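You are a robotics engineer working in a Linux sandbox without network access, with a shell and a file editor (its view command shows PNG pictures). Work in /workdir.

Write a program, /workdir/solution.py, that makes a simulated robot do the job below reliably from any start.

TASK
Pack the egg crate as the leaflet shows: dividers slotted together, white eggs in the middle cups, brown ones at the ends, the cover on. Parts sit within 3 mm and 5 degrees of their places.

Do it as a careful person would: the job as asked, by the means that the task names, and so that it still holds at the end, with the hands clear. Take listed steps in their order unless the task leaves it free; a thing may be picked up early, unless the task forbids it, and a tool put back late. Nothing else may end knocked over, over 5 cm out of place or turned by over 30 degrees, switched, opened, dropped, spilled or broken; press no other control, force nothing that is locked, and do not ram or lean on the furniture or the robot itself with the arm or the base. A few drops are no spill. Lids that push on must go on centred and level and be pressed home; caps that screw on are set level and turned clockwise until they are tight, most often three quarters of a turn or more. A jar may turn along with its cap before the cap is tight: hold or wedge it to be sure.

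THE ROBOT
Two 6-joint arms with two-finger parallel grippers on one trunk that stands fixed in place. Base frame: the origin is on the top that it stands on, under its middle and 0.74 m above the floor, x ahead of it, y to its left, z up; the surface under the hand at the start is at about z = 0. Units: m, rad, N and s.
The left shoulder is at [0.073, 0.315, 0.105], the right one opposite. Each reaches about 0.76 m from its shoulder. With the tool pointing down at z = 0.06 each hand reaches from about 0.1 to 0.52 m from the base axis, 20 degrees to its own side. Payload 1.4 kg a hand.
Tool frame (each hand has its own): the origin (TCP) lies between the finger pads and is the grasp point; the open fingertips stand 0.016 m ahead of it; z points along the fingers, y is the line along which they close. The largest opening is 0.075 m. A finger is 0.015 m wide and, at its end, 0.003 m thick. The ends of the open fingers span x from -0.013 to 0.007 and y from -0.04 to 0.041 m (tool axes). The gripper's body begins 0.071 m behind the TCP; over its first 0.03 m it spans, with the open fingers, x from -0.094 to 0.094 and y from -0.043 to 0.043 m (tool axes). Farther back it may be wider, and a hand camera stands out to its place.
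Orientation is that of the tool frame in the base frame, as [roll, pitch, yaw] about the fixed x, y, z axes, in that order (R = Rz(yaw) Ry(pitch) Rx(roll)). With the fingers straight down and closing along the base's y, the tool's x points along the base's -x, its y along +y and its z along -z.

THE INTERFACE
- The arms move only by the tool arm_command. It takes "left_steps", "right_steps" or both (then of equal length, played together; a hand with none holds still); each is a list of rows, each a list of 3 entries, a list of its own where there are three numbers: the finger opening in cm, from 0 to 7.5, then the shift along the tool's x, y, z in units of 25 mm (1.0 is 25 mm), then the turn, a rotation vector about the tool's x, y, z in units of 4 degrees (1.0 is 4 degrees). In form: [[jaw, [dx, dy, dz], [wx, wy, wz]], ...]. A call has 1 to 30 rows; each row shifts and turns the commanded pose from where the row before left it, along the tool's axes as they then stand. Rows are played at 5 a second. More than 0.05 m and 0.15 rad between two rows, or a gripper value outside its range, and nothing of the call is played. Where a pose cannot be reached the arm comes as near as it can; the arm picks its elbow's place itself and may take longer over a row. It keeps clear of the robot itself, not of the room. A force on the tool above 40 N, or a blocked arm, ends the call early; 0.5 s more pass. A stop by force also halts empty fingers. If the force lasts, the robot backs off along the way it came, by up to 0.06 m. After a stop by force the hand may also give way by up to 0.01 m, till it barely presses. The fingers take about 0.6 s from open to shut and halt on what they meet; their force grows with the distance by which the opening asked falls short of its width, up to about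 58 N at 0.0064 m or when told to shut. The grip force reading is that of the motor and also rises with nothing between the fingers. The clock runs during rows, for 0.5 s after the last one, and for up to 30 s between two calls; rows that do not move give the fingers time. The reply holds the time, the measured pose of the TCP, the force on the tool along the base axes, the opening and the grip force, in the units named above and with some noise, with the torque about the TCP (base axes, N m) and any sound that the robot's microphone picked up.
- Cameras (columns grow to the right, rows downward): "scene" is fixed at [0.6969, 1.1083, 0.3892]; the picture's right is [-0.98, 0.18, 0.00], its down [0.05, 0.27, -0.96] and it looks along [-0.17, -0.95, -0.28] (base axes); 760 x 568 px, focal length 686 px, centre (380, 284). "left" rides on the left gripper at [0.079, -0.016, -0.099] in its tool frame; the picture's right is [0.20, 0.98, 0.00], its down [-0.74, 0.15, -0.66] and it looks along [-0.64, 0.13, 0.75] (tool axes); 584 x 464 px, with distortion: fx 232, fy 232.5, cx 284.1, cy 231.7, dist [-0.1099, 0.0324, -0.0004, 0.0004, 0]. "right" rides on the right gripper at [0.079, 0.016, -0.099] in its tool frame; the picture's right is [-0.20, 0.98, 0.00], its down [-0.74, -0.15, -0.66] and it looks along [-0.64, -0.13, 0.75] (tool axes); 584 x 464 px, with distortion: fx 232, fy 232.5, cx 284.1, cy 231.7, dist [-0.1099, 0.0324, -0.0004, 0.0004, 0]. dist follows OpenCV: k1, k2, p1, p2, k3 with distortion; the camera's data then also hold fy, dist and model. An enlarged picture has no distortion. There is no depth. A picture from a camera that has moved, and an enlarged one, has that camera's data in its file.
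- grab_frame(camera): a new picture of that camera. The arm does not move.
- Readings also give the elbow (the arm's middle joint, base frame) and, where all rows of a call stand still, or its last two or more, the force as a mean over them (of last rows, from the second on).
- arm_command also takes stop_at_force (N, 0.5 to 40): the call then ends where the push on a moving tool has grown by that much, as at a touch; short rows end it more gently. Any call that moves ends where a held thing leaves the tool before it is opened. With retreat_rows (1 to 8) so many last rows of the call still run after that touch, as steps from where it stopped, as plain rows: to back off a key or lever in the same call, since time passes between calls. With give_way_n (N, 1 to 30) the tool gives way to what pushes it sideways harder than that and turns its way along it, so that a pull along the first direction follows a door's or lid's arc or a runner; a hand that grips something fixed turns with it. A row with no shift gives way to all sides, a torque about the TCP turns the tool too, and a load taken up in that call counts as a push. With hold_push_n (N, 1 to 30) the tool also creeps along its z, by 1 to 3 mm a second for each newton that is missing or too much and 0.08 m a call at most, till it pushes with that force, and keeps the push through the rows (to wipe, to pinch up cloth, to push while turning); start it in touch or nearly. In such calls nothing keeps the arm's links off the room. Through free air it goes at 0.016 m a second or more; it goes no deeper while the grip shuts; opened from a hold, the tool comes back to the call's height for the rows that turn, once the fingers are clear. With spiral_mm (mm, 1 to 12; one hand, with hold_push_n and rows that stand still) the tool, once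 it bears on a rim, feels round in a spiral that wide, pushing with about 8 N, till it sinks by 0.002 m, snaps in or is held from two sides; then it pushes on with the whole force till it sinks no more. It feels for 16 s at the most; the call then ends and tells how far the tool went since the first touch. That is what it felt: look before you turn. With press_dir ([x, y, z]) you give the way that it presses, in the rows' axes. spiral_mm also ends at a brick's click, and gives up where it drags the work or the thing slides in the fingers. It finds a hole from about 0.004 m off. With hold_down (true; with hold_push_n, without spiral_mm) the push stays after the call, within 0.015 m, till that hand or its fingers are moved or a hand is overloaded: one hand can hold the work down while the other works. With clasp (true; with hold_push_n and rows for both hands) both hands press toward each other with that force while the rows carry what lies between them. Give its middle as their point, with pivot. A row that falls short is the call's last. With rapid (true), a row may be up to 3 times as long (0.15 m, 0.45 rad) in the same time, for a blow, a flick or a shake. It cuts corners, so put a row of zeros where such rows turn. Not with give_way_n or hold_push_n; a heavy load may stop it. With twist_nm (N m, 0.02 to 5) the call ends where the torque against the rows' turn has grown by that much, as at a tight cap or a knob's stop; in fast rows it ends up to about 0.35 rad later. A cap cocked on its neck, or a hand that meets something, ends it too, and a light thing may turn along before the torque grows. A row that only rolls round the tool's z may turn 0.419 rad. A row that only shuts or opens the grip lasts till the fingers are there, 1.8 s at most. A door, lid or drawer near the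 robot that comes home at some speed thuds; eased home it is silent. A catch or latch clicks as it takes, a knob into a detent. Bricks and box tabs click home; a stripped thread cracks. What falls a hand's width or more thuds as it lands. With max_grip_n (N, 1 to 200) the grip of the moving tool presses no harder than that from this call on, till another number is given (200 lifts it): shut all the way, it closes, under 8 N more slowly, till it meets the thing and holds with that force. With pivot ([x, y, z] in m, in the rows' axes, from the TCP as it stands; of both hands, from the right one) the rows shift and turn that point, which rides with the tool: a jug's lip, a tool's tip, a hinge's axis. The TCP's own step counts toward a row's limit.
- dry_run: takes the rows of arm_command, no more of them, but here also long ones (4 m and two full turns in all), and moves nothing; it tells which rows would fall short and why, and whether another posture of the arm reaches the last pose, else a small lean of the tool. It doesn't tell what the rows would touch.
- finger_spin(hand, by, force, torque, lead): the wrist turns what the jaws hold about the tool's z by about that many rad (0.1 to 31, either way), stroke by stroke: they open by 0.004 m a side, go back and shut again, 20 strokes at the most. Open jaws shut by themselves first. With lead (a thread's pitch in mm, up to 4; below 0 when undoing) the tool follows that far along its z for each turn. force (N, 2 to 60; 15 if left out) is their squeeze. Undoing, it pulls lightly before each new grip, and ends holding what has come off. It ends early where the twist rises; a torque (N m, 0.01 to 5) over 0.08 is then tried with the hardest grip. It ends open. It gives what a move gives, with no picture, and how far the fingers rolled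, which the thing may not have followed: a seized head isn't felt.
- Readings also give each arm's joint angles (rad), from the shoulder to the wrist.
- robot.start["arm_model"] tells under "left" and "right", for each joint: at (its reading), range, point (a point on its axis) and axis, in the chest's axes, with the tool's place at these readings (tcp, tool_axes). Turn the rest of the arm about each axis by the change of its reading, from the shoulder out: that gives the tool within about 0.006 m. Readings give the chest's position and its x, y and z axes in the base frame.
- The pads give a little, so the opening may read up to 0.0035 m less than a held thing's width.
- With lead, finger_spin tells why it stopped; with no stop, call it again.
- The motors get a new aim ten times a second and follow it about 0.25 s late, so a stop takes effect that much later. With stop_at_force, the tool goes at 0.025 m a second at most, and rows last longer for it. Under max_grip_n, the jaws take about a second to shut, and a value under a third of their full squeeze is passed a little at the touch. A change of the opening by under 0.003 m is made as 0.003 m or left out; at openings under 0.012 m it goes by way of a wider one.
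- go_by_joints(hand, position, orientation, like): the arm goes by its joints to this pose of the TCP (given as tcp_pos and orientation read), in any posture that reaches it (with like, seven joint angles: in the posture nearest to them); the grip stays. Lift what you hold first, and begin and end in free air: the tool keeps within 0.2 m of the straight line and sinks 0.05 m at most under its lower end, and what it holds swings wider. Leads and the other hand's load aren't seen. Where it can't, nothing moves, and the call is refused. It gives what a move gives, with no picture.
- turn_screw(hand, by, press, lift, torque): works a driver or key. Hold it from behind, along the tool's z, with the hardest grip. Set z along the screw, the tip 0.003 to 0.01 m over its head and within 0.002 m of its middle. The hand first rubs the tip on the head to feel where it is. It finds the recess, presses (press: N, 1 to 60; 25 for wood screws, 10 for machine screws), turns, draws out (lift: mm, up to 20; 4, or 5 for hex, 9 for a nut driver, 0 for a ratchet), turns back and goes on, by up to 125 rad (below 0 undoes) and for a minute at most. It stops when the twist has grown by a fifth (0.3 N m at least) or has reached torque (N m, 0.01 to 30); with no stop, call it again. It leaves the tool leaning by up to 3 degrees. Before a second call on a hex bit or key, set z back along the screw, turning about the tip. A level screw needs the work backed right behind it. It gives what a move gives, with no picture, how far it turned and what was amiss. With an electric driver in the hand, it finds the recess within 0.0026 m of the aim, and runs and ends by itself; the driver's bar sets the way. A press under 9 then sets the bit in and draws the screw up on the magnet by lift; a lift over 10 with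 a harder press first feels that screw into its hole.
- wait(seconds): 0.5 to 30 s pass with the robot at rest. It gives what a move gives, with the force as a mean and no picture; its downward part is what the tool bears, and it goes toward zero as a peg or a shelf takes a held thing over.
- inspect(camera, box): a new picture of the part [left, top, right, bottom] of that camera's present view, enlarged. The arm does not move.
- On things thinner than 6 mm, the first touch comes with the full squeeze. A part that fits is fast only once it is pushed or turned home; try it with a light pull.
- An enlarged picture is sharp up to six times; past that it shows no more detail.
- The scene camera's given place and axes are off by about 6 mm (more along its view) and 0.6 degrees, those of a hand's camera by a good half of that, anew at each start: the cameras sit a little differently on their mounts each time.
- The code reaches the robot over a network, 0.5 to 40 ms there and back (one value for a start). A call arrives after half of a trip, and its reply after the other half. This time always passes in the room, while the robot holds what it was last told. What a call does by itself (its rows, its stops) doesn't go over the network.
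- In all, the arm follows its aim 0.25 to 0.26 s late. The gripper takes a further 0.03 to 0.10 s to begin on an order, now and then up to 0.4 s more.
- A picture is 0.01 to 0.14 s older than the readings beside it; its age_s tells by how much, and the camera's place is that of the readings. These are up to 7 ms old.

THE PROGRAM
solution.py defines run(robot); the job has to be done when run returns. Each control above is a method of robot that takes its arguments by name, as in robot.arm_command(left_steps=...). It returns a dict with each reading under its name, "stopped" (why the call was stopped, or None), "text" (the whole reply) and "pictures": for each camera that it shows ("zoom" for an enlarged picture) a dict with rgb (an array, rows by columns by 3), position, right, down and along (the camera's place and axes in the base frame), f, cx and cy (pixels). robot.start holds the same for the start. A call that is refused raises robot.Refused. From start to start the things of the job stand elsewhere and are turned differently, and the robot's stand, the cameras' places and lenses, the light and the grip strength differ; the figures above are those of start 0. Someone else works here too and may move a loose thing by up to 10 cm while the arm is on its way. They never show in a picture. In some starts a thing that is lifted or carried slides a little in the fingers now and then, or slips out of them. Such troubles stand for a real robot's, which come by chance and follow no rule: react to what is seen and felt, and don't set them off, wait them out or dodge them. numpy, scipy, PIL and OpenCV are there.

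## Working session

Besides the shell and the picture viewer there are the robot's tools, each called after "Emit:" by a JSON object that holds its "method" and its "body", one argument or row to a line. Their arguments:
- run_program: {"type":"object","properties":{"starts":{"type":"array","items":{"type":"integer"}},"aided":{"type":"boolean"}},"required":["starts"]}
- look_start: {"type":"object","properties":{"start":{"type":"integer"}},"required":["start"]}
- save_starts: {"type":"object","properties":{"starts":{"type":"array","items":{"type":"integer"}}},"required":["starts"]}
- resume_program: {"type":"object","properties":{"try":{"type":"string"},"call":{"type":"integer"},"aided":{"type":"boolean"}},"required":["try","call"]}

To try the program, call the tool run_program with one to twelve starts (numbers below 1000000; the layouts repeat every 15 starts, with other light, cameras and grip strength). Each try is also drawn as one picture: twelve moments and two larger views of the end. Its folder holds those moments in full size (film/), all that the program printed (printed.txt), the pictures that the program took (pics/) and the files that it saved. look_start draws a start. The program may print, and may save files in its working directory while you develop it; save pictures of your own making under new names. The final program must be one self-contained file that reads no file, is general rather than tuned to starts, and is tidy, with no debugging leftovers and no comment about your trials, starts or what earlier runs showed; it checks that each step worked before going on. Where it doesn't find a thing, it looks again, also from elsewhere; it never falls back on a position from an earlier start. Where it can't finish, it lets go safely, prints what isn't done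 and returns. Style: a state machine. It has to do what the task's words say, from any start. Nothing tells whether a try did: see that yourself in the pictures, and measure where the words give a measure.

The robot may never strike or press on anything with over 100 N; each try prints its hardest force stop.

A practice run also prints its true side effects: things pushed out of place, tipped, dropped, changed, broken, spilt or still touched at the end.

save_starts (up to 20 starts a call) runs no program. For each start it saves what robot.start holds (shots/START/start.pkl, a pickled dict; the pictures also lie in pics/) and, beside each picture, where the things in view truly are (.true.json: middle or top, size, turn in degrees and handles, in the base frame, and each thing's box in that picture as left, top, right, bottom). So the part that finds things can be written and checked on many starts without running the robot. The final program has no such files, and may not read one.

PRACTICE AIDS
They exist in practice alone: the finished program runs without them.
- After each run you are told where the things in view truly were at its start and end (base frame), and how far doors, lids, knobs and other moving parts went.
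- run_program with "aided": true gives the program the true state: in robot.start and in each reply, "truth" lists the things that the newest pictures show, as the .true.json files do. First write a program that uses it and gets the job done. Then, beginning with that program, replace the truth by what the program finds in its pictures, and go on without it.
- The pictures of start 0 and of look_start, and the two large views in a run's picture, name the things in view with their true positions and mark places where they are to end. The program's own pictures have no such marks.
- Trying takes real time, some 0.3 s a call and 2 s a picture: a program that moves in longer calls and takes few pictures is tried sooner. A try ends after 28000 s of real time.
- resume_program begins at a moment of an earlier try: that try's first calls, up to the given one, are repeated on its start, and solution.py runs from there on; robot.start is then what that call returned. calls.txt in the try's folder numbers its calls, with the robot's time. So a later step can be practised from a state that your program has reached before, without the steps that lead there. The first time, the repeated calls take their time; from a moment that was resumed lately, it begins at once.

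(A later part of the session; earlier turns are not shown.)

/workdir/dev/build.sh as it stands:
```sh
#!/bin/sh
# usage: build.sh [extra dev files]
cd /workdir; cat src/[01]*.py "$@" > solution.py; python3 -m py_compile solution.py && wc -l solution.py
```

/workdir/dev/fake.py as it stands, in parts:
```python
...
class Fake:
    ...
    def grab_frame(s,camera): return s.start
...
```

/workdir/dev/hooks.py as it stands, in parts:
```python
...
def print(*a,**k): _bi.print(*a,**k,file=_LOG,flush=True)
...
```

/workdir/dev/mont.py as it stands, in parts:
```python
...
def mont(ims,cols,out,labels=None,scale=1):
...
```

View /workdir/runs/066_start68/film.png

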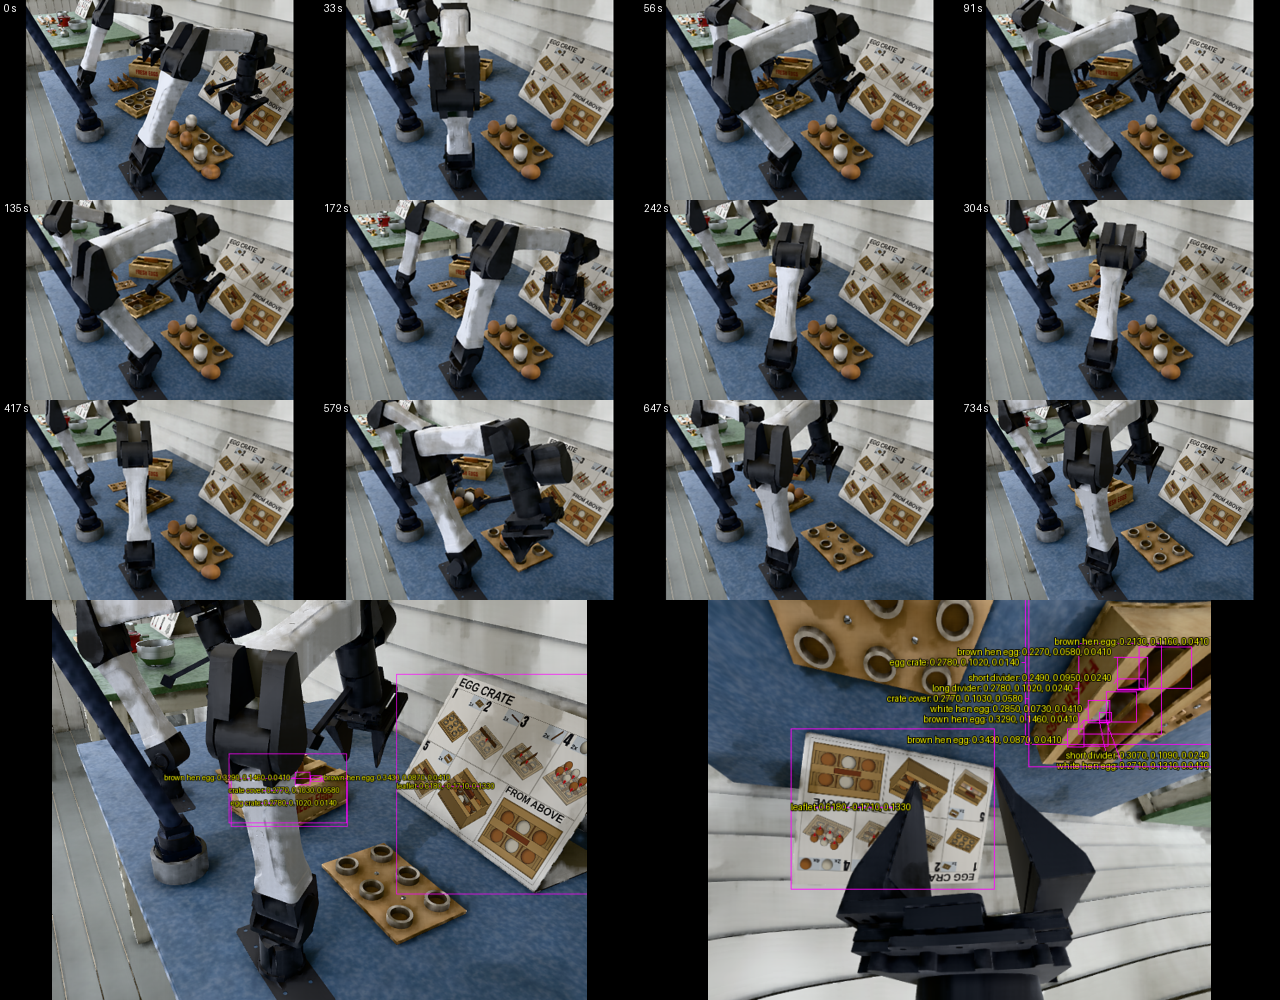

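```bash
cd /workdir && cat src/13_hands.py
```

```text
# ---------------------------------------------------------------- taking and putting

# How a thing may lie in the fingers when they have shut, and how it may slide later; about the TCP.
GRIPPED = {"flat": spread(mm(1, 0.3, 1), degrees(0.6, 0.7, 0.3)), "round": spread(mm(1, 0.5, 1), 2 * DEG)}
SLID = {"flat": spread(mm(4, 0.3, 4), degrees(1, 5, 0.4)), "round": spread(mm(4, 0.5, 4), 8 * DEG)}
KNOCKED, TILTED = spread(mm(3, 3, 4), 6 * DEG), spread(1 * MM, 8 * DEG)
JOSTLED = resting(1 * MM, 0.3 * DEG)
# The height over its seat at which a thing may first touch, and how widely it feels round when blocked.
ENTRY = {"long": 19 * MM, "short": 26 * MM, "cover": 20 * MM}
DITHER = {"long": (1 * MM, 0.9 * MM, 0.55 * DEG), "short": (1 * MM, 0.9 * MM, 0.9 * DEG),
          "cover": (6 * MM, 6 * MM, 2 * DEG)}
# The angle to the line of sight at which a divider shows well enough.
FACING = 35 * DEG
# Multiples of these numbers fill a box evenly.
STRIDES = np.array([0.8192, 0.671, 0.5497])
PECKS = (0, 0, 0.2, 0.4, 0.6, 0.8, 1, 0.5, 1, 1)
RIM, PUSH, BEARING = WALL_Z - FLOOR_Z, 3.5 * MM, 1.8


def build(thing):
    return "round" if thing.name in EGGS else "flat"


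def slide(load):
    """How a thing may have slid in the fingers, along the base axes."""
    return turned(about(SLID[build(load)], load.offset[:3, 3]), load.holder.T)


def misfit(thing, place):
    """The distance and the angle by which a thing is off a place."""
    off = inv(place.T) @ thing.T
    spin = 0 if thing.name in EGGS else abs(math.remainder(yaw_of(off), math.pi))
    return np.linalg.norm(off[:3, 3]), max(angle(off[:3, 2], Z), spin)


def sits(thing, place):
    distance, tilt = misfit(thing, place)
    return distance < 2.6 * MM and tilt < 3.5 * DEG


class Hands:
    """Takes things up and puts them down, looking as it goes."""

    def __init__(self, world, survey, scout):
        self.world, self.survey, self.scout = world, survey, scout
        self.pecks = 0

    def look(self, camera, *things, enlarge=False, dim=True):
        """Measures these things in a new view; it is a setback if one has gone, or doesn't show in good light."""
        world, things = self.world, [thing for thing in things if thing is not Table]
        view = world.picture(camera, Body(Group([thing.body() for thing in things]), np.eye(4)) if enlarge else None)
        for thing in things:
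            if thing in world.arms:
                world.observe(view, thing)
                continue
            if thing.holder in world.arms:
                world.observe(view, thing, 0.42, slide(thing))
                continue
            if thing in world.large and thing.holder is Table:
                seen = self.survey.follow(view, thing, dim)
            elif thing.name in DIVIDERS and thing.holder is world.crate:
                # Deep in its grooves it shows too little to be missed; only a clear fit counts.
                seen = world.observe(view, thing, 0.5, turned(ASKEW, thing.T)) or None
            elif thing.name in DIVIDERS:
                seen = world.observe(view, thing, 0.42, turned(ASKEW, thing.T))
                thing.found = seen is not False or dim
            else:
                seen = world.observe(view, thing, 0.35, KNOCKED)
                thing.found = seen is not False or thing is world.cover
            if not thing.found or seen is False and not dim:
                raise Setback(f"the {thing.name} one isn't where it was")

    def glance(self, egg):
        """Adds the scene camera's view of an egg, whose tilt toward the hand's camera hardly shows in that."""
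        world = self.world
        world.observe(world.picture(world.scene, egg.body()), egg, 0.6, TILTED)

    def show(self, arm, holder):
        """Lets the scene camera measure a large load, since the hand's camera sees only its near part.
        A divider is turned for that if it would show edge on."""
        world, load, start = self.world, arm.load, arm.T
        sight = load.at - world.scene.T[:3, 3]
        facing = math.remainder(yaw_of(load.T) - math.atan2(sight[1], sight[0]), math.pi)
        edge_on = load.name in DIVIDERS and abs(facing) < 0.75 * FACING
        yaws = sorted((FACING - facing, -FACING - facing), key=abs) if edge_on else []
        goals = (nudged(load.T, np.r_[0, 0, 10 * MM, 0, 0, yaw]) @ inv(load.offset) for yaw in yaws)
        moved = any(arm.travel(arm.hovering(goal, 0.0)[0], world.obstacles(arm)) for goal in goals)
        if moved:
            self.look(arm.camera, holder)
        self.look(world.scene, holder, load, enlarge=True)
        world.observe(world.picture(arm.camera), load, 0.42)
        if moved:
            arm.move(start)

    def hover(self, arm, above, height, *things):
        """Goes to a height over a pose that goes with these things, and sees to it that it still does
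        and that the robot would let the hand come down."""
        planned = above(height)
        if self.scout.reach(arm, planned):
            self.look(arm.camera, *things, dim=False)
            if distance_between(planned, above(height)) > 25 * MM:
                raise Setback("things have moved")
            if not arm.barred([arm.read_for(above(share * height)) for share in (1, 0.5, 0, -0.05)]):
                arm.settle(above(height), 3.5 * MM, 1.2 * DEG, 2)
                return
        arm.refused.append(above(0))
        raise Setback(f"the {arm.name} arm finds no free way")

    def lift(self, arm, height):
        arm.move(arm.hovering(arm.T, height)[0], 12 * MM)

    def holds(self, arm, handling):
        return max(handling.width - 5 * MM, 0.4 * MM) < arm.width < handling.width + 4 * MM

    def take(self, plan):
        arm, thing, handling = plan.arm, plan.thing, plan.handling

        def above(height):
            return arm.hovering(thing.T @ plan.hold, height)[0]

        if thing.name in EGGS and angle(thing.T[:3, 2], Z) > 5 * DEG:
            self.glance(thing)
        arm.jaw = handling.opening
        self.hover(arm, above, handling.lift, arm, thing.holder, thing)
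        arm.move(above(2 * MM))
        self.look(arm.camera, thing.holder, thing)
        arm.settle(above(0), 1.2 * MM, 0.7 * DEG, 4)
        # Shutting centres the thing, and squares it if it is flat.
        kept = (1, 0, 1, 0, 1, 0) if build(thing) == "flat" else (1, 0, 1, 1, 1, 1)
        off = gap(np.eye(4), inv(arm.T) @ above(0)) * kept
        in_hand = nudged(np.eye(4), off) @ inv(plan.hold)
        arm.grip(0, handling.force)
        if not self.holds(arm, handling):
            arm.grip(handling.opening)
            thing.loosen(turned(ASKEW, thing.T) if thing.name in DIVIDERS else KNOCKED)
            raise Setback(f"the grip on the {thing.name} one failed")
        thing.put(arm, in_hand, about(GRIPPED[build(thing)], in_hand[:3, 3]))
        arm.load, thing.fallen = thing, False
        self.lift(arm, handling.lift + 5 * MM)
        if not self.holds(arm, handling):
            raise Setback(f"the {thing.name} one slipped")
        self.look(arm.camera, thing)

    def put(self, plan, place, spin):
        """Puts the load in a place. Where it doesn't go in, the hand looks anew at how it holds it."""
        world, arm, load, handling, holder = self.world, plan.arm, plan.thing, plan.handling, place.holder
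        entry = ENTRY.get(place.kind, 4 * MM)

        def above(height):
            return arm.hovering(place.T @ spin @ inv(load.offset), height, place.T[:3, 3])[0]

        self.hover(arm, above, handling.lift_for(place), holder, *([load] if load.name in EGGS else []))
        if load.name in EGGS:
            self.glance(load)
        else:
            self.show(arm, holder)
        arm.move(above(entry + 5 * MM), 12 * MM)
        arm.settle(above(entry + 5 * MM), 1.5 * MM, 0.5 * DEG, 2)
        if place.kind in ENTRY:
            arm.swoop(arm.aim)
        self.look(arm.camera, holder, *([] if load.name in DIVIDERS else [load]))
        if not self.holds(arm, handling):
            raise Setback(f"the {load.name} one slipped")
        leeway = 15 * MM if holder is Table else 4 * MM
        if not (self.peck(arm, place, spin) if place.kind in ENTRY else self.set_down(arm, place.T @ spin, leeway)):
            self.lift(arm, handling.lift_for(place))
            load.loosen(slide(load))
            if holder is world.crate:
                holder.loosen(JOSTLED)
            raise Setback(f"the {load.name} one doesn't go in")
        arm.load = None
        world.seat(load, place, place.offset @ spin, placed=True)
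        arm.grip(handling.release)
        self.lift(arm, handling.lift)
        self.look(arm.camera, holder, load)

    def put_back(self, plan):
        """Sets the load down where it was taken, or else where it is."""
        arm = plan.arm
        arm.travel(arm.hovering(plan.origin @ inv(plan.thing.offset), plan.handling.lift)[0], self.world.obstacles(arm))
        self.set_down(arm, shifted(plan.thing.T, Z * (plan.origin[2, 3] - plan.thing.at[2])), 15 * MM, 40)
        arm.load, plan.thing.found = None, False
        arm.grip(plan.handling.opening)
        self.lift(arm, plan.handling.lift)

    def steer(self, arm, miss, drop):
        """The aim that corrects this much of the load's pose and lies so far under the hand."""
        load = arm.load
        aim = nudged(arm.aim, gap(arm.T, nudged(load.T, miss * (1, 1, 0, 1, 1, 1)) @ inv(load.offset)))
        aim[2, 3] = arm.read[2, 3] - drop
        return aim

    def set_down(self, arm, seat, leeway, steps=8):
        """Lowers the load until it bears lightly; tells whether that is within the leeway of its seat."""
        stalls = 0
        for _ in range(steps):
            before = arm.load.at[2]
            aim = self.steer(arm, 0.6 * gap(arm.load.T, seat), 6.5 * MM)
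            arm.play([between(arm.aim, aim, 0.5), aim, aim])
            stalls = stalls + 1 if before - arm.load.at[2] < 1.2 * MM else 0
            if stalls and arm.load.at[2] - seat[2, 3] < (4 * MM if stalls < 3 else leeway):
                arm.rise(3 * MM)
                return True
        return False

    def peck(self, arm, place, spin):
        """Brings the load down on a narrow seat. Where it is blocked, the hand looks how far off it is
        and comes down anew; the longer that fails, the wider it feels round."""
        world, load, aside = self.world, arm.load, np.eye(4)
        lag, gain = np.clip(arm.read[2, 3] - arm.aim[2, 3], 0, 5 * MM), np.full(6, 0.8)
        idle = arm.force[2]
        for width in PECKS:
            seat, before, self.pecks = place.T @ spin, aside, self.pecks + 1
            aside = flat(*(self.pecks * STRIDES % 1 * 2 - 1) * DITHER[load.name] * width)
            miss = gain * gap(load.T, seat @ before) + gap(seat @ before, seat @ aside)
            arm.swoop(self.steer(arm, miss, load.at[2] - seat[2, 3] - RIM + PUSH + lag))
            height = self.push_on(arm, seat @ aside, lag, idle)
            if height < 4 * MM:
                arm.rise(arm.read[2, 3] - arm.aim[2, 3] - lag)
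                return True
            if height < RIM - PUSH:
                # One end has gone in alone, so the load has turned in the fingers.
                break
            place.holder.loosen(JOSTLED / 9)
            world.observe(world.picture(arm.camera), place.holder, 0.3)
            gain = np.array([0.45, 0.45, 0, 0, 0, 0.7])
        return False

    def push_on(self, arm, seat, lag, idle):
        """Pushes the load down, lightly near the rim, until it stops and bears; tells its height over the seat.
        While the force stays near its idle reading, it is the joints' friction that holds the hand back."""
        before, height, extras = RIM, arm.load.at[2] - seat[2, 3], 0
        while height > -1 * MM:
            if before - height < 1.2 * MM:
                if arm.force[2] - idle > BEARING or extras == 2:
                    break
                extras += 1
            push = np.interp(height, (RIM / 3, RIM - PUSH), (3 * PUSH, PUSH)) + extras * 1.5 * MM
            aim = self.steer(arm, 0.4 * gap(arm.load.T, seat), push + lag)
            arm.play([shifted(aim, Z * push / 3), aim, aim])
            before, height = height, arm.load.at[2] - seat[2, 3]
        return height

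    def drag(self, arm, hook, pull):
        """Hooks the shut fingers into the cover's top and draws it nearer."""
        cover = self.world.cover

        def above(height):
            return arm.hovering(cover.T @ hook, height)[0]

        arm.jaw = 0.0
        self.hover(arm, above, 40 * MM, cover)
        arm.move(above(18 * MM))
        self.look(arm.camera, cover)
        arm.settle(above(18 * MM), 1.5 * MM, 1 * DEG, 3)
        arm.move(above(0), 6 * MM)
        arm.settle(above(0), 2 * MM, 1.5 * DEG, 2)
        start = arm.at
        arm.shift(np.r_[pull, 0, 0, 0], 6 * MM)
        cover.put(Table, shifted(cover.T, 0.85 * (arm.at - start) * (1, 1, 0)), resting(10 * MM, 6 * DEG))
        arm.shift(np.r_[-6 * MM * unit(pull), 0, 0, 0])
        self.lift(arm, 45 * MM)
        self.look(arm.camera, cover)
```

```bash
cd /workdir && head -c 600 runs/066_start68/calls.txt; echo; awk 'NR>=150 && NR<=235' runs/066_start68/calls.txt | cut -c1-150; ls runs/066_start68/pics | wc -l; cat dev/sh.sh
```

```text
1 0.1 s grab_frame
2 2.5 s inspect
3 4.1 s inspect
4 5.8 s inspect
5 6.2 s inspect
6 8.1 s inspect
7 9.0 s dry_run
8 12.6 s arm_command
9 12.6 s dry_run
10 14.3 s arm_command
11 14.4 s grab_frame
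12 16.1 s inspect
13 16.5 s dry_run
14 19.4 s arm_command
15 19.5 s grab_frame
16 21.6 s inspect
17 22.2 s inspect
18 23.4 s inspect
19 24.4 s dry_run
20 26.7 s arm_command
21 26.8 s dry_run
22 29.9 s arm_command
23 29.9 s grab_frame
24 33.4 s dry_run
25 37.9 s arm_command
26 37.9 s grab_frame
27 39.4 s dry_run
28 42.3 s arm_command
29 42.3 s grab_frame
30 44.1 s inspect
31 45.0 s dry_run
32 48.1 s ar
150 199.9 s arm_command
151 200.8 s arm_command
152 201.7 s arm_command
153 202.7 s arm_command
154 204.6 s arm_command
155 206.9 s arm_command
156 206.9 s grab_frame
157 208.0 s dry_run
158 211.9 s arm_command
159 212.1 s dry_run
160 218.0 s arm_command
161 218.1 s grab_frame
162 219.2 s dry_run
163 220.1 s arm_command
164 220.1 s inspect
165 222.4 s arm_command
166 223.4 s arm_command
167 224.3 s arm_command
168 224.3 s grab_frame
169 226.1 s arm_command
170 227.2 s arm_command
171 228.4 s arm_command
172 229.5 s arm_command
173 230.7 s arm_command
174 231.8 s arm_command
175 232.9 s arm_command
176 234.1 s arm_command
177 236.2 s arm_command
178 238.3 s arm_command
179 238.4 s dry_run
180 240.0 s arm_command
181 240.0 s grab_frame
182 241.0 s dry_run
183 241.9 s arm_command
184 242.9 s arm_command
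185 242.9 s inspect
186 244.9 s arm_command
187 245.9 s arm_command
188 246.8 s arm_command
189 246.8 s grab_frame
190 248.6 s arm_command
191 249.8 s arm_command
192 250.9 s arm_command
193 252.0 s arm_command
194 253.2 s arm_command
195 254.3 s arm_command
196 255.4 s arm_command
197 256.5 s arm_command
198 258.9 s arm_command
199 261.0 s arm_command
200 261.5 s dry_run
201 268.1 s arm_command
202 270.8 s arm_command
203 270.8 s grab_frame
204 271.9 s dry_run
205 273.5 s arm_command
206 273.5 s inspect
207 276.1 s arm_command
208 277.0 s arm_command
209 277.0 s grab_frame
210 279.2 s arm_command
211 280.4 s arm_command
212 281.5 s arm_command
213 282.6 s arm_command
214 283.8 s arm_command
215 284.9 s arm_command
216 286.0 s arm_command
217 287.1 s arm_command
218 289.3 s arm_command
219 291.4 s arm_command
220 292.0 s dry_run
221 298.5 s arm_command
222 300.6 s arm_command
223 300.7 s grab_frame
224 303.9 s arm_command
225 304.1 s dry_run
226 306.0 s arm_command
227 306.0 s grab_frame
228 309.0 s arm_command
229 309.1 s dry_run
230 310.8 s arm_command
231 310.9 s grab_frame
232 311.5 s dry_run
233 312.4 s arm_command
234 312.4 s inspect
235 314.5 s arm_command
280
#!/bin/sh
# sh.sh run_dir from to [width]
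awk -v a=$2 -v b=$3 '/^== /{c=$4+0} c>=a && c<=b' /workdir/runs/$1/log.txt | sed 's/^ *//; s/miss //; s/steer //; s/^see //' | grep -v -E "^(refined|count_eggs|find|confirm) " | cut -c1-${4:-100}
```

```bash
cd /workdir && ls runs/066_start68/pics | grep png | tr '\n' ' ' | cut -c1-2500; cat dev/mont.py
```

```text
000_left.png 000_right.png 000_scene.png 001_scene.png 002_zoom.png 003_zoom.png 004_zoom.png 006_zoom.png 007_zoom.png 013_left.png 014_zoom.png 018_left.png 019_zoom.png 020_zoom.png 021_zoom.png 027_right.png 031_left.png 035_right.png 036_zoom.png 040_left.png 044_left.png 052_left.png 056_left.png 058_zoom.png 059_left.png 064_left.png 074_left.png 077_left.png 081_left.png 089_left.png 094_left.png 096_zoom.png 097_left.png 103_left.png 113_left.png 118_left.png 121_left.png 126_left.png 131_left.png 133_zoom.png 134_left.png 140_left.png 142_left.png 144_left.png 153_left.png 157_zoom.png 160_zoom.png 164_zoom.png 167_zoom.png 168_zoom.png 172_right.png 176_right.png 184_right.png 190_right.png 193_zoom.png 197_right.png 211_right.png 216_zoom.png 220_right.png 236_right.png 239_zoom.png 242_right.png 257_right.png 262_right.png 266_right.png 269_zoom.png 272_right.png 286_right.png 290_right.png 294_zoom.png 298_right.png 312_right.png 316_right.png 320_right.png 324_zoom.png 327_right.png 335_right.png 336_zoom.png 341_right.png 345_right.png 350_right.png 353_right.png 356_zoom.png 359_right.png 367_right.png 368_zoom.png 372_right.png 376_right.png 381_right.png 385_right.png 389_zoom.png 392_right.png 399_right.png 402_right.png 405_right.png 409_right.png 412_right.png 414_zoom.png 416_right.png 424_right.png 427_right.png 430_right.png 435_right.png 442_right.png 446_zoom.png 450_right.png 456_right.png 464_left.png 467_left.png 474_left.png 477_left.png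 480_zoom.png 484_left.png 491_left.png 494_right.png 497_right.png 501_right.png 507_right.png 510_zoom.png 514_right.png 520_right.png 525_zoom.png 528_zoom.png 534_right.png 538_right.png 542_right.png 545_right.png 547_zoom.png 549_right.png 556_right.png 562_zoom.png 565_zoom.png 568_left.png 571_left.png 574_left.png 577_left.png 580_zoom.png 581_left.png 585_left.png 594_left.png 
import sys,pickle,cv2,numpy as np
def mont(ims,cols,out,labels=None,scale=1):
    H=max(i.shape[0] for i in ims);W=max(i.shape[1] for i in ims)
    rows=(len(ims)+cols-1)//cols
    M=np.zeros((rows*H,cols*W,3),np.uint8)
    for k,i in enumerate(ims):
        i=np.ascontiguousarray(i).copy()
        if labels: cv2.putText(i,str(labels[k]),(4,16),0,0.55,(255,255,0),1,cv2.LINE_AA)
        M[k//cols*H:k//cols*H+i.shape[0],k%cols*W:k%cols*W+i.shape[1]]=i
    if scale!=1: M=cv2.resize(M,None,fx=scale,fy=scale,interpolation=cv2.INTER_AREA)
    cv2.imwrite(out,M[...,::-1])
if __name__=='__main__':
    S=pickle.load(open(sys.argv[1],'rb')); tags=sys.argv[4:]
    S=[s for t in tags for s in S if s['tag']==t] if tags else S
    mont([s['pic']['rgb'] for s in S],int(sys.argv[3]),sys.argv[2],[s['tag'] for s in S])
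```

```bash
cd /workdir && cp solution.py bak/sol_066.py && sh dev/build.sh dev/hooks.py dev/job.py
```

```text
2737 solution.py
```

Emit:
{"method": "run_program", "body": {
  "starts": [68],
  "aided": true
}}

```text
start 68: the program ran to its end; ended at 686 s after 487 calls; force stops 0; side effects: none; picture: runs/067_start68/film.png
truly, at the start (base frame, m): egg crate middle [0.277, 0.104, 0.014], turned 13.0 degrees; long divider middle [0.305, 0.32, 0.019], turned -90.0 degrees; short divider middle [0.215, 0.32, 0.019], turned -90.0 degrees; short divider middle [0.26, 0.32, 0.019], turned -90.0 degrees; brown hen egg middle [0.499, -0.245, 0.022], turned 99.0 degrees; white hen egg middle [0.339, -0.162, 0.038], turned -90.0 degrees; brown hen egg middle [0.248, -0.386, 0.021], turned -68.0 degrees; brown hen egg middle [0.261, -0.162, 0.038], turned -90.0 degrees; white hen egg middle [0.261, -0.318, 0.038], turned -90.0 degrees; brown hen egg middle [0.261, -0.24, 0.038], turned -90.0 degrees; crate cover middle [0.465, 0.387, 0.047], turned 133.0 degrees; leaflet middle [0.618, -0.171, 0.133], turned -93.0 degrees
truly, at the end (base frame, m): egg crate middle [0.277, 0.104, 0.014], turned 13.0 degrees; long divider middle [0.277, 0.104, 0.024], turned -167.0 degrees; short divider middle [0.306, 0.111, 0.024], turned 103.0 degrees; short divider middle [0.247, 0.096, 0.024], turned 103.0 degrees; brown hen egg middle [0.329, 0.146, 0.041], turned -13.0 degrees; white hen egg middle [0.283, 0.074, 0.041], turned -62.0 degrees; brown hen egg middle [0.225, 0.061, 0.041], turned 46.0 degrees; brown hen egg middle [0.211, 0.119, 0.041], turned -63.0 degrees; white hen egg middle [0.27, 0.133, 0.041], turned 14.0 degrees; brown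 hen egg middle [0.342, 0.088, 0.041], turned 87.0 degrees; crate cover middle [0.277, 0.103, 0.058], turned -167.0 degrees; leaflet middle [0.618, -0.171, 0.133], turned -93.0 degrees
setbacks 0 reseats 3 open [] calls 487 cpu 147
```

```bash
cd /workdir && python3 - <<'E'
import sys; sys.path.insert(0,'dev')
from mont import mont
import cv2
names="168_zoom 172_right 176_right 184_right 190_right 193_zoom 197_right 211_right 216_zoom 220_right 239_zoom 242_right".split()
ims=[cv2.resize(cv2.imread(f'runs/066_start68/pics/{n}.png')[...,::-1],(480,380)) for n in names]
mont(ims,4,'/tmp/m68.png',names)
E
```

```text
(no output)
```

View /tmp/m68.png

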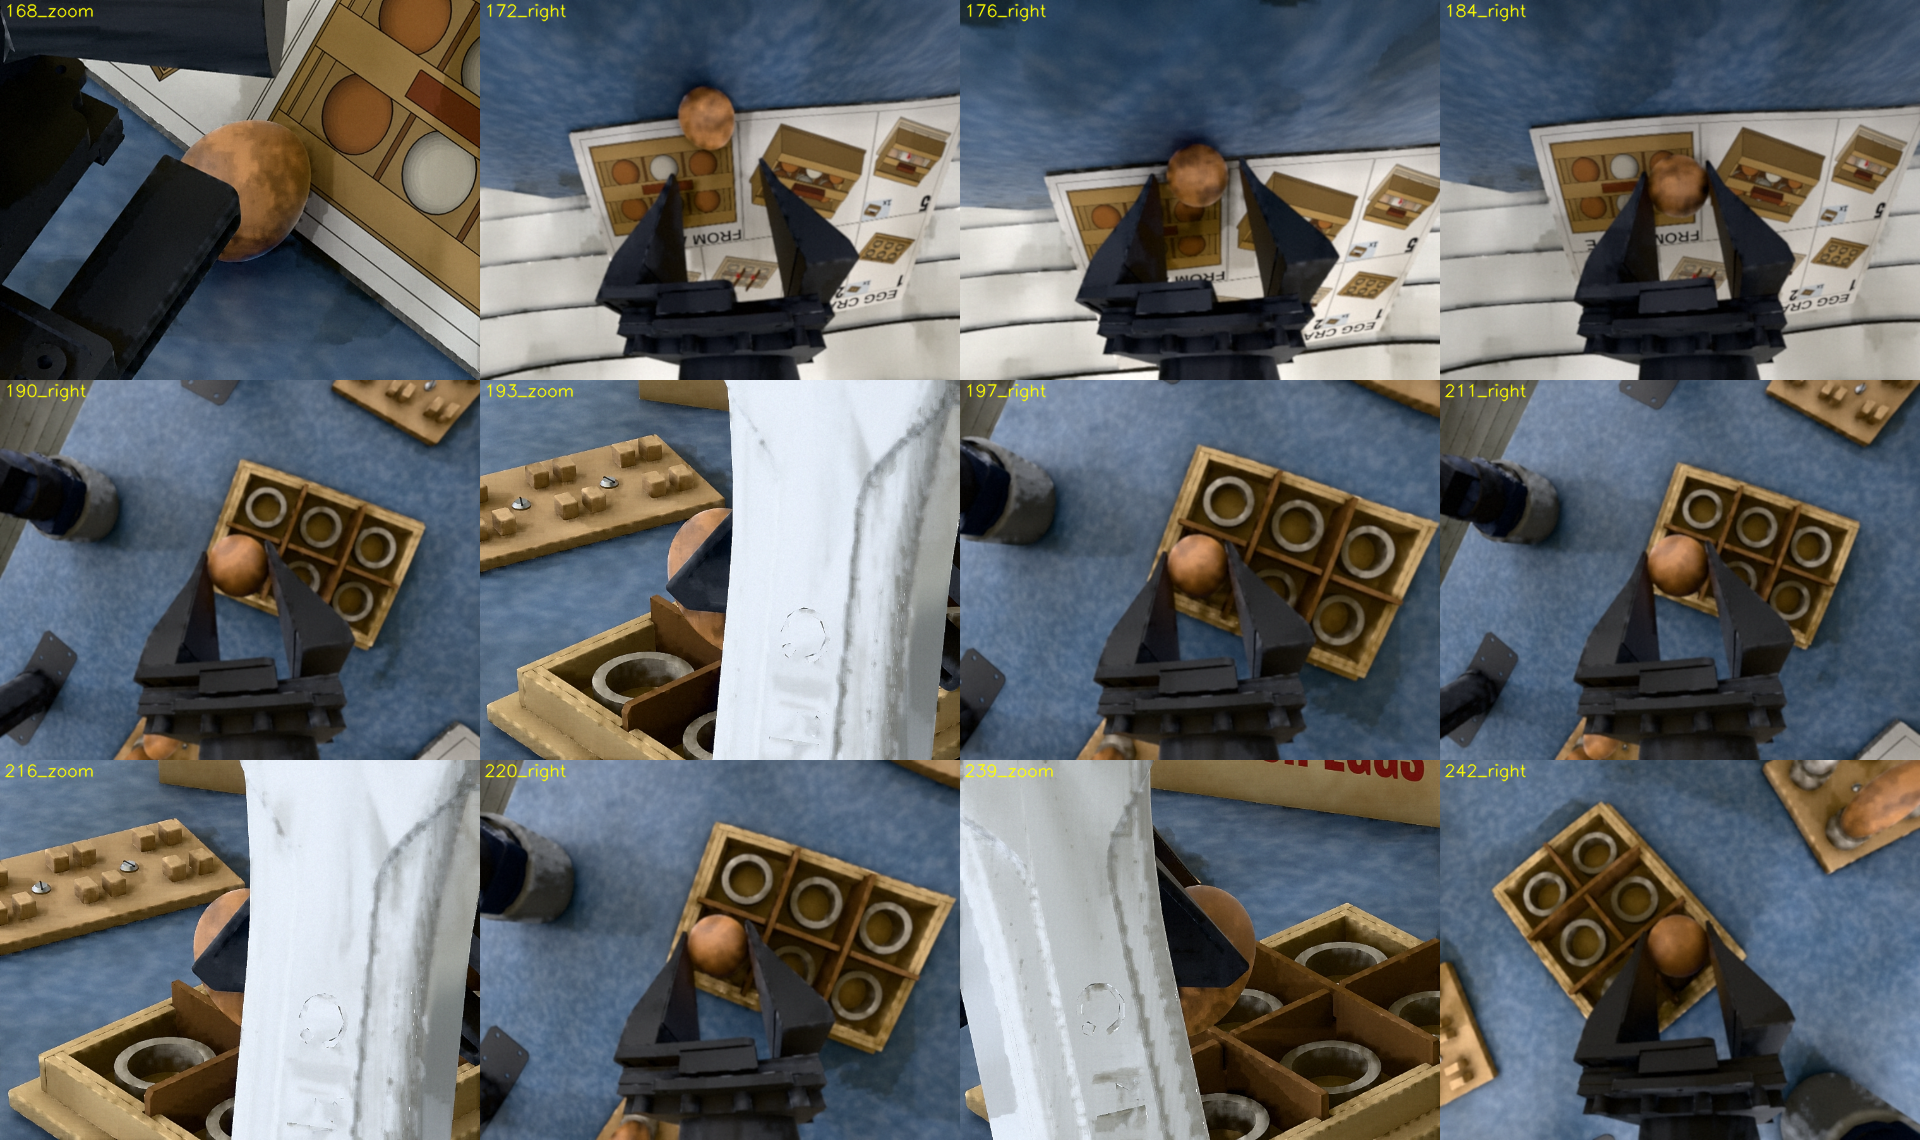

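```bash
cd /workdir && python3 dev/sum.py 067 2>&1 | cut -c1-170 | head -50; cat dev/hooks.py | head -150
```

```text
#### 067_start68
[[] leaf 9/0.3 cove 6/0.3 crat 7/0.3 long 7/0.1 b7 w7 b7 w7 b3(tilt 98/101 h-172) b6(tilt 78/76 h-41)] L:long/0 L:short/10 J:short 
  *72 The short one doesn't sit well.* L:short/9 L:short/0 <10 pecks> EXAM(b,,None,101/101.0) EXAM(b,,None,76/76.7) R:brown/31(SHELL 509,-246,22->egg 346,-318) R:brown/27
  *381 The brown one doesn't sit well.* INSP b3/3.6 b2/3.4 L:brown/4(SHELL 350,89,41->brown 350,89) 
  *416 The brown one doesn't sit well.* INSP b5/4.9 b2/3.3 L:brown/14(SHELL 336,148,41->brown 336,147) INSP b3/2.3 L:cover/20(HANDLE 471,388,-0->cover 285,104) 
  *485 The crate is packed.*


# ======== DEV HOOKS
import pickle as _pk, time as _tm
np.set_printoptions(precision=2,suppress=True,linewidth=170)
def fmt(d): return '('+' '.join(f'{x*1e3:.1f}' for x in d[:3])+' | '+' '.join(f'{x/DEG:.2f}' for x in d[3:])+')'
def truth_T(th,z=0): return flat(th['centre'][0],th['centre'][1],th['yaw']*DEG,z)
import builtins as _bi
_LOG=open('log.txt','w')
def print(*a,**k): _bi.print(*a,**k,file=_LOG,flush=True)
_N=[0]; OBS=[]; CASES=[]; LAST={}
import sys as _sys, types as _ty
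_m=_ty.ModuleType('sol'); _sys.modules['sol']=_m
for _c in (Shape,EggShape,Group,Body): _c.__module__='sol'; setattr(_m,_c.__name__,_c)
_vinit=View.__init__
def _vinit2(self,picture): _vinit(self,picture); self.picture=picture; self.truth=LAST.get('truth')
View.__init__=_vinit2
CAP=[1000]
class Spy:
    def __init__(s,r): s.r=r; s.start=r.start; s.Refused=r.Refused; s.n=0
    def __getattr__(s,k):
        def f(**a):
            if s.n>CAP[0]: raise RuntimeError('call cap')
            out=getattr(s.r,k)(**a); s.n+=1; LAST['n']=s.n
            if out.get('truth'): LAST['any']=out['truth']
            if out.get('pictures'): LAST['truth']=out.get('truth')
            for key in out:
                if any(x in key for x in('sound','heard','reach','short','microphone')) and 'every row' not in key: print('   !!',key,out[key])
            return out
        return f
def true_things(name=''):
    t=LAST.get('truth') or []
    t=t['things'] if isinstance(t,dict) else t
    return [x for x in t if name in x['name']]
def dev_run(body):
    def run(robot):
        t=robot.start.get('truth'); ALL['start']=(t['things'] if isinstance(t,dict) and 'things' in t else t['scene']['things'] if isinstance(t,dict) else t)
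        try: body(Spy(robot))
        finally: _pk.dump(OBS,open('obs.pkl','wb')); _pk.dump(CASES,open('cases.pkl','wb'))
    return run
def _draw(view,body,others):
    e=Edges(view,body,others)
    if not hasattr(view,'canvas'): view.canvas=view.rgb.copy()
    if not len(e): return
    px=view.project(apply(body.T,e.points)); f,m=e.search(body.T,1.5,0.6)
    for p,q,mm_ in zip(px,f,m):
        ok=mm_>0.4 and np.linalg.norm(p-q)<1.05
        cv2.circle(view.canvas,(int(p[0]*16),int(p[1]*16)),11,(0,255,0) if ok else (255,0,0),-1,cv2.LINE_AA,4)
def _name(shape):
    for k,v in SHAPES.items():
        if v is shape: return k
    return 'G:'+_name(shape.bodies[0].shape) if isinstance(shape,Group) else 'hand'
_sp=search_pose; SAVE=[1]
def search_pose(view,body,doubt,others=()):
    fit=_sp(view,body,doubt,others)
    if not hasattr(view,'n'): _N[0]+=1; view.n=_N[0]
    who=_sys._getframe(1).f_code.co_name
    if who!='search': print(f'     {who} v{view.n} {view.camera.name} {_name(body.shape)} at {fit.T[:3,3]*1e3} s{fit.support:.2f} n{fit.count}'+(f' axis {fit.T[:3,2]}' if who=='refined' else ''))
    if who in('confirm','count_eggs','refined') and fit.support>.4 or not hasattr(view,'canvas'):
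        _draw(view,Body(body.shape,fit.T),others) if who!='search' else setattr(view,'canvas',view.rgb.copy()); cv2.imwrite(f'v{view.n:03d}.jpg',view.canvas[...,::-1],[1,92])
    return fit
_search=World.search
def _search2(self,view,frame,extra=0.0):
    fit=_search(self,view,frame,extra)
    b=frame.body()
    print(f'   see v{view.n} {view.camera.name} {frame.name}{" wide" if np.any(extra) else ""}: s{fit.support:.2f} n{fit.count} {fmt(gap(b.T,fit.T))}')
    _draw(view,Body(b.shape,fit.T),self.occluders(view,frame))
    cv2.imwrite(f'v{view.n:03d}.jpg',view.canvas[...,::-1],[1,92])
    if view.camera.name!='scene' and fit.info is not None and frame in self.large and frame.holder is Table or frame in self.arms and fit.info is not None:
        a=view.camera.arm; OBS.append(dict(n=view.n,arm=a.name,read=a.read.copy(),aim=a.aim.copy(),given=view.camera.given,mount=view.camera.mount.value.copy(),load=a.load and a.load.name,name=frame.name,rel=inv(view.T)@fit.T,info=turned(fit.info,view.T[:3,:3].T),s=fit.support,count=fit.count,truth=[t for t in (LAST.get('any') or []) if 'crate' in t['name'] or 'leaflet' in t['name']]))
    if SAVE[0] and frame.name in SAVE: CASES.append(dict(n=view.n,cam=view.camera.name,pic=view.picture,VT=view.T.copy(),name=frame.name,body=b,fit=fit.T,s=fit.support,doubt=self.chart.doubt(frame,view.camera)+extra,others=self.occluders(view,frame),held=getattr(frame,'holder',None) in self.arms,truth=getattr(view,'truth',None)))
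    return fit
World.search=_search2
_loosen=Thing.loosen
def _loosen2(self,doubt):
    if _sys._getframe(1).f_code.co_name=='accept': print('   JUMP',self.name)
    _loosen(self,doubt)
Thing.loosen=_loosen2
_aloosen=Arm.loosen
def _aloosen2(self,d): print('   JUMP hand'); _aloosen(self,d)
Arm.loosen=_aloosen2
ALL={}
def compare(w):
    t=list(ALL.get('start') or []); out=[]
    for th in w.things:
        if not th.known or th.name in('board','rack') or th.holder is w.rack and th.name=='short': continue
        key={'long':'long div','short':'short div','crate':'egg crate','egg':'hen'}.get(th.name,th.name)
        c=[x for x in t if key in x['name']]
        if not c: out.append(th.name+'?'); continue
        x=min(c,key=lambda x:np.linalg.norm(th.at[:2]-x['centre'][:2])); d=np.linalg.norm(th.at[:2]-x['centre'][:2])*1e3
        if th.name in EGGS: out.append(f"{th.name[0]}{d:.0f}"+('' if th.place else f"(tilt {angle(th.T[:3,2],Z)/DEG:.0f}/{x.get('tilt')} h{math.atan2(th.T[1,2],th.T[0,2])/DEG:.0f})"))
        else: out.append(f"{th.name[:4]} {d:.0f}/{math.remainder(yaw_of(th.T)/DEG-x['yaw'],180):.1f}")
    return ' '.join(out)
_play=Arm.play
VERB=[1]
def _play2(self,aims,**o):
    try: _play(self,aims,**o)
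    finally:
        if VERB[0]: print(f'      {self.name[0]} {len(aims)}r at {self.at*1e3} lag {fmt(gap(self.read,self.aim))} F{self.force} w{self.width*1e3:.1f}')
Arm.play=_play2

_glance=Hands.glance
def _glance2(self,egg):
    a=angle(egg.T[:3,2],Z)/DEG; _glance(self,egg); print(f'   GLANCE {a:.1f} ->',_near(egg))
Hands.glance=_glance2

def _truth():
    t=LAST.get('any') or []
    return t['things'] if isinstance(t,dict) else t
def _near(thing):
    mid=apply(thing.T,(thing.shape.corners.min(0)+thing.shape.corners.max(0))/2)
    key={'long':'long div','short':'short div','crate':'egg crate','egg':'hen'}.get(thing.name,thing.name)
    c=[x for x in _truth() if key in x['name']]
    if not c: return ''
    x=min(c,key=lambda x:np.linalg.norm(mid-x['centre']))
    return f"TRUE d{(mid-x['centre'])*1e3} tilt {x.get('tilt')} (est {angle(thing.T[:3,2],Z)/DEG:.1f})"
```

```bash
cd /workdir && cat > solution.py <<'E'
def run(robot):
    r = robot.grab_frame(camera="right")
    t = r["truth"]
    t = t["things"] if isinstance(t, dict) and "things" in t else t
    print(r["right_tcp_pos"], r["right_orientation"], r["right_grip_width"])
    for x in t:
        if "egg" in x["name"]:
            print({k: v for k, v in x.items() if k != "box"})
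E
```

```text
(no output)
```

Emit:
{"method": "resume_program", "body": {
  "try": "066_start68",
  "call": 176,
  "aided": true
}}

```text
start 68: the program crashed; ended at 234 s after 1 calls; force stops 0; side effects: ec egg0 is still touched; picture: runs/068_start68/film.png
truly, at the start (base frame, m): egg crate middle [0.277, 0.104, 0.014], turned 13.0 degrees; long divider middle [0.305, 0.32, 0.019], turned -90.0 degrees; short divider middle [0.215, 0.32, 0.019], turned -90.0 degrees; short divider middle [0.26, 0.32, 0.019], turned -90.0 degrees; brown hen egg middle [0.499, -0.245, 0.022], turned 99.0 degrees; white hen egg middle [0.339, -0.162, 0.038], turned -90.0 degrees; brown hen egg middle [0.248, -0.386, 0.021], turned -68.0 degrees; brown hen egg middle [0.261, -0.162, 0.038], turned -90.0 degrees; white hen egg middle [0.261, -0.318, 0.038], turned -90.0 degrees; brown hen egg middle [0.261, -0.24, 0.038], turned -90.0 degrees; crate cover middle [0.465, 0.387, 0.047], turned 133.0 degrees; leaflet middle [0.618, -0.171, 0.133], turned -93.0 degrees
truly, at the end (base frame, m): egg crate middle [0.277, 0.103, 0.014], turned 13.0 degrees; long divider middle [0.277, 0.103, 0.024], turned -167.0 degrees; short divider middle [0.306, 0.11, 0.024], turned 104.0 degrees; short divider middle [0.248, 0.097, 0.024], turned 103.0 degrees; brown hen egg middle [0.225, 0.061, 0.044], turned 60.0 degrees; white hen egg middle [0.339, -0.162, 0.038], turned -90.0 degrees; brown hen egg middle [0.248, -0.386, 0.021], turned -68.0 degrees; brown hen egg middle [0.261, -0.162, 0.038], turned -90.0 degrees; white hen egg middle [0.261, -0.318, 0.038], turned -90.0 degrees; brown hen egg middle [0.261, -0.24, 0.038], turned -90.0 degrees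; crate cover middle [0.465, 0.387, 0.047], turned 133.0 degrees
Traceback (most recent call last):
  File "solution.py", line 5, in run
    print(r["right_tcp_pos"], r["right_orientation"], r["right_grip_width"])
          ~^^^^^^^^^^^^^^^^^
KeyError: 'right_tcp_pos'
```

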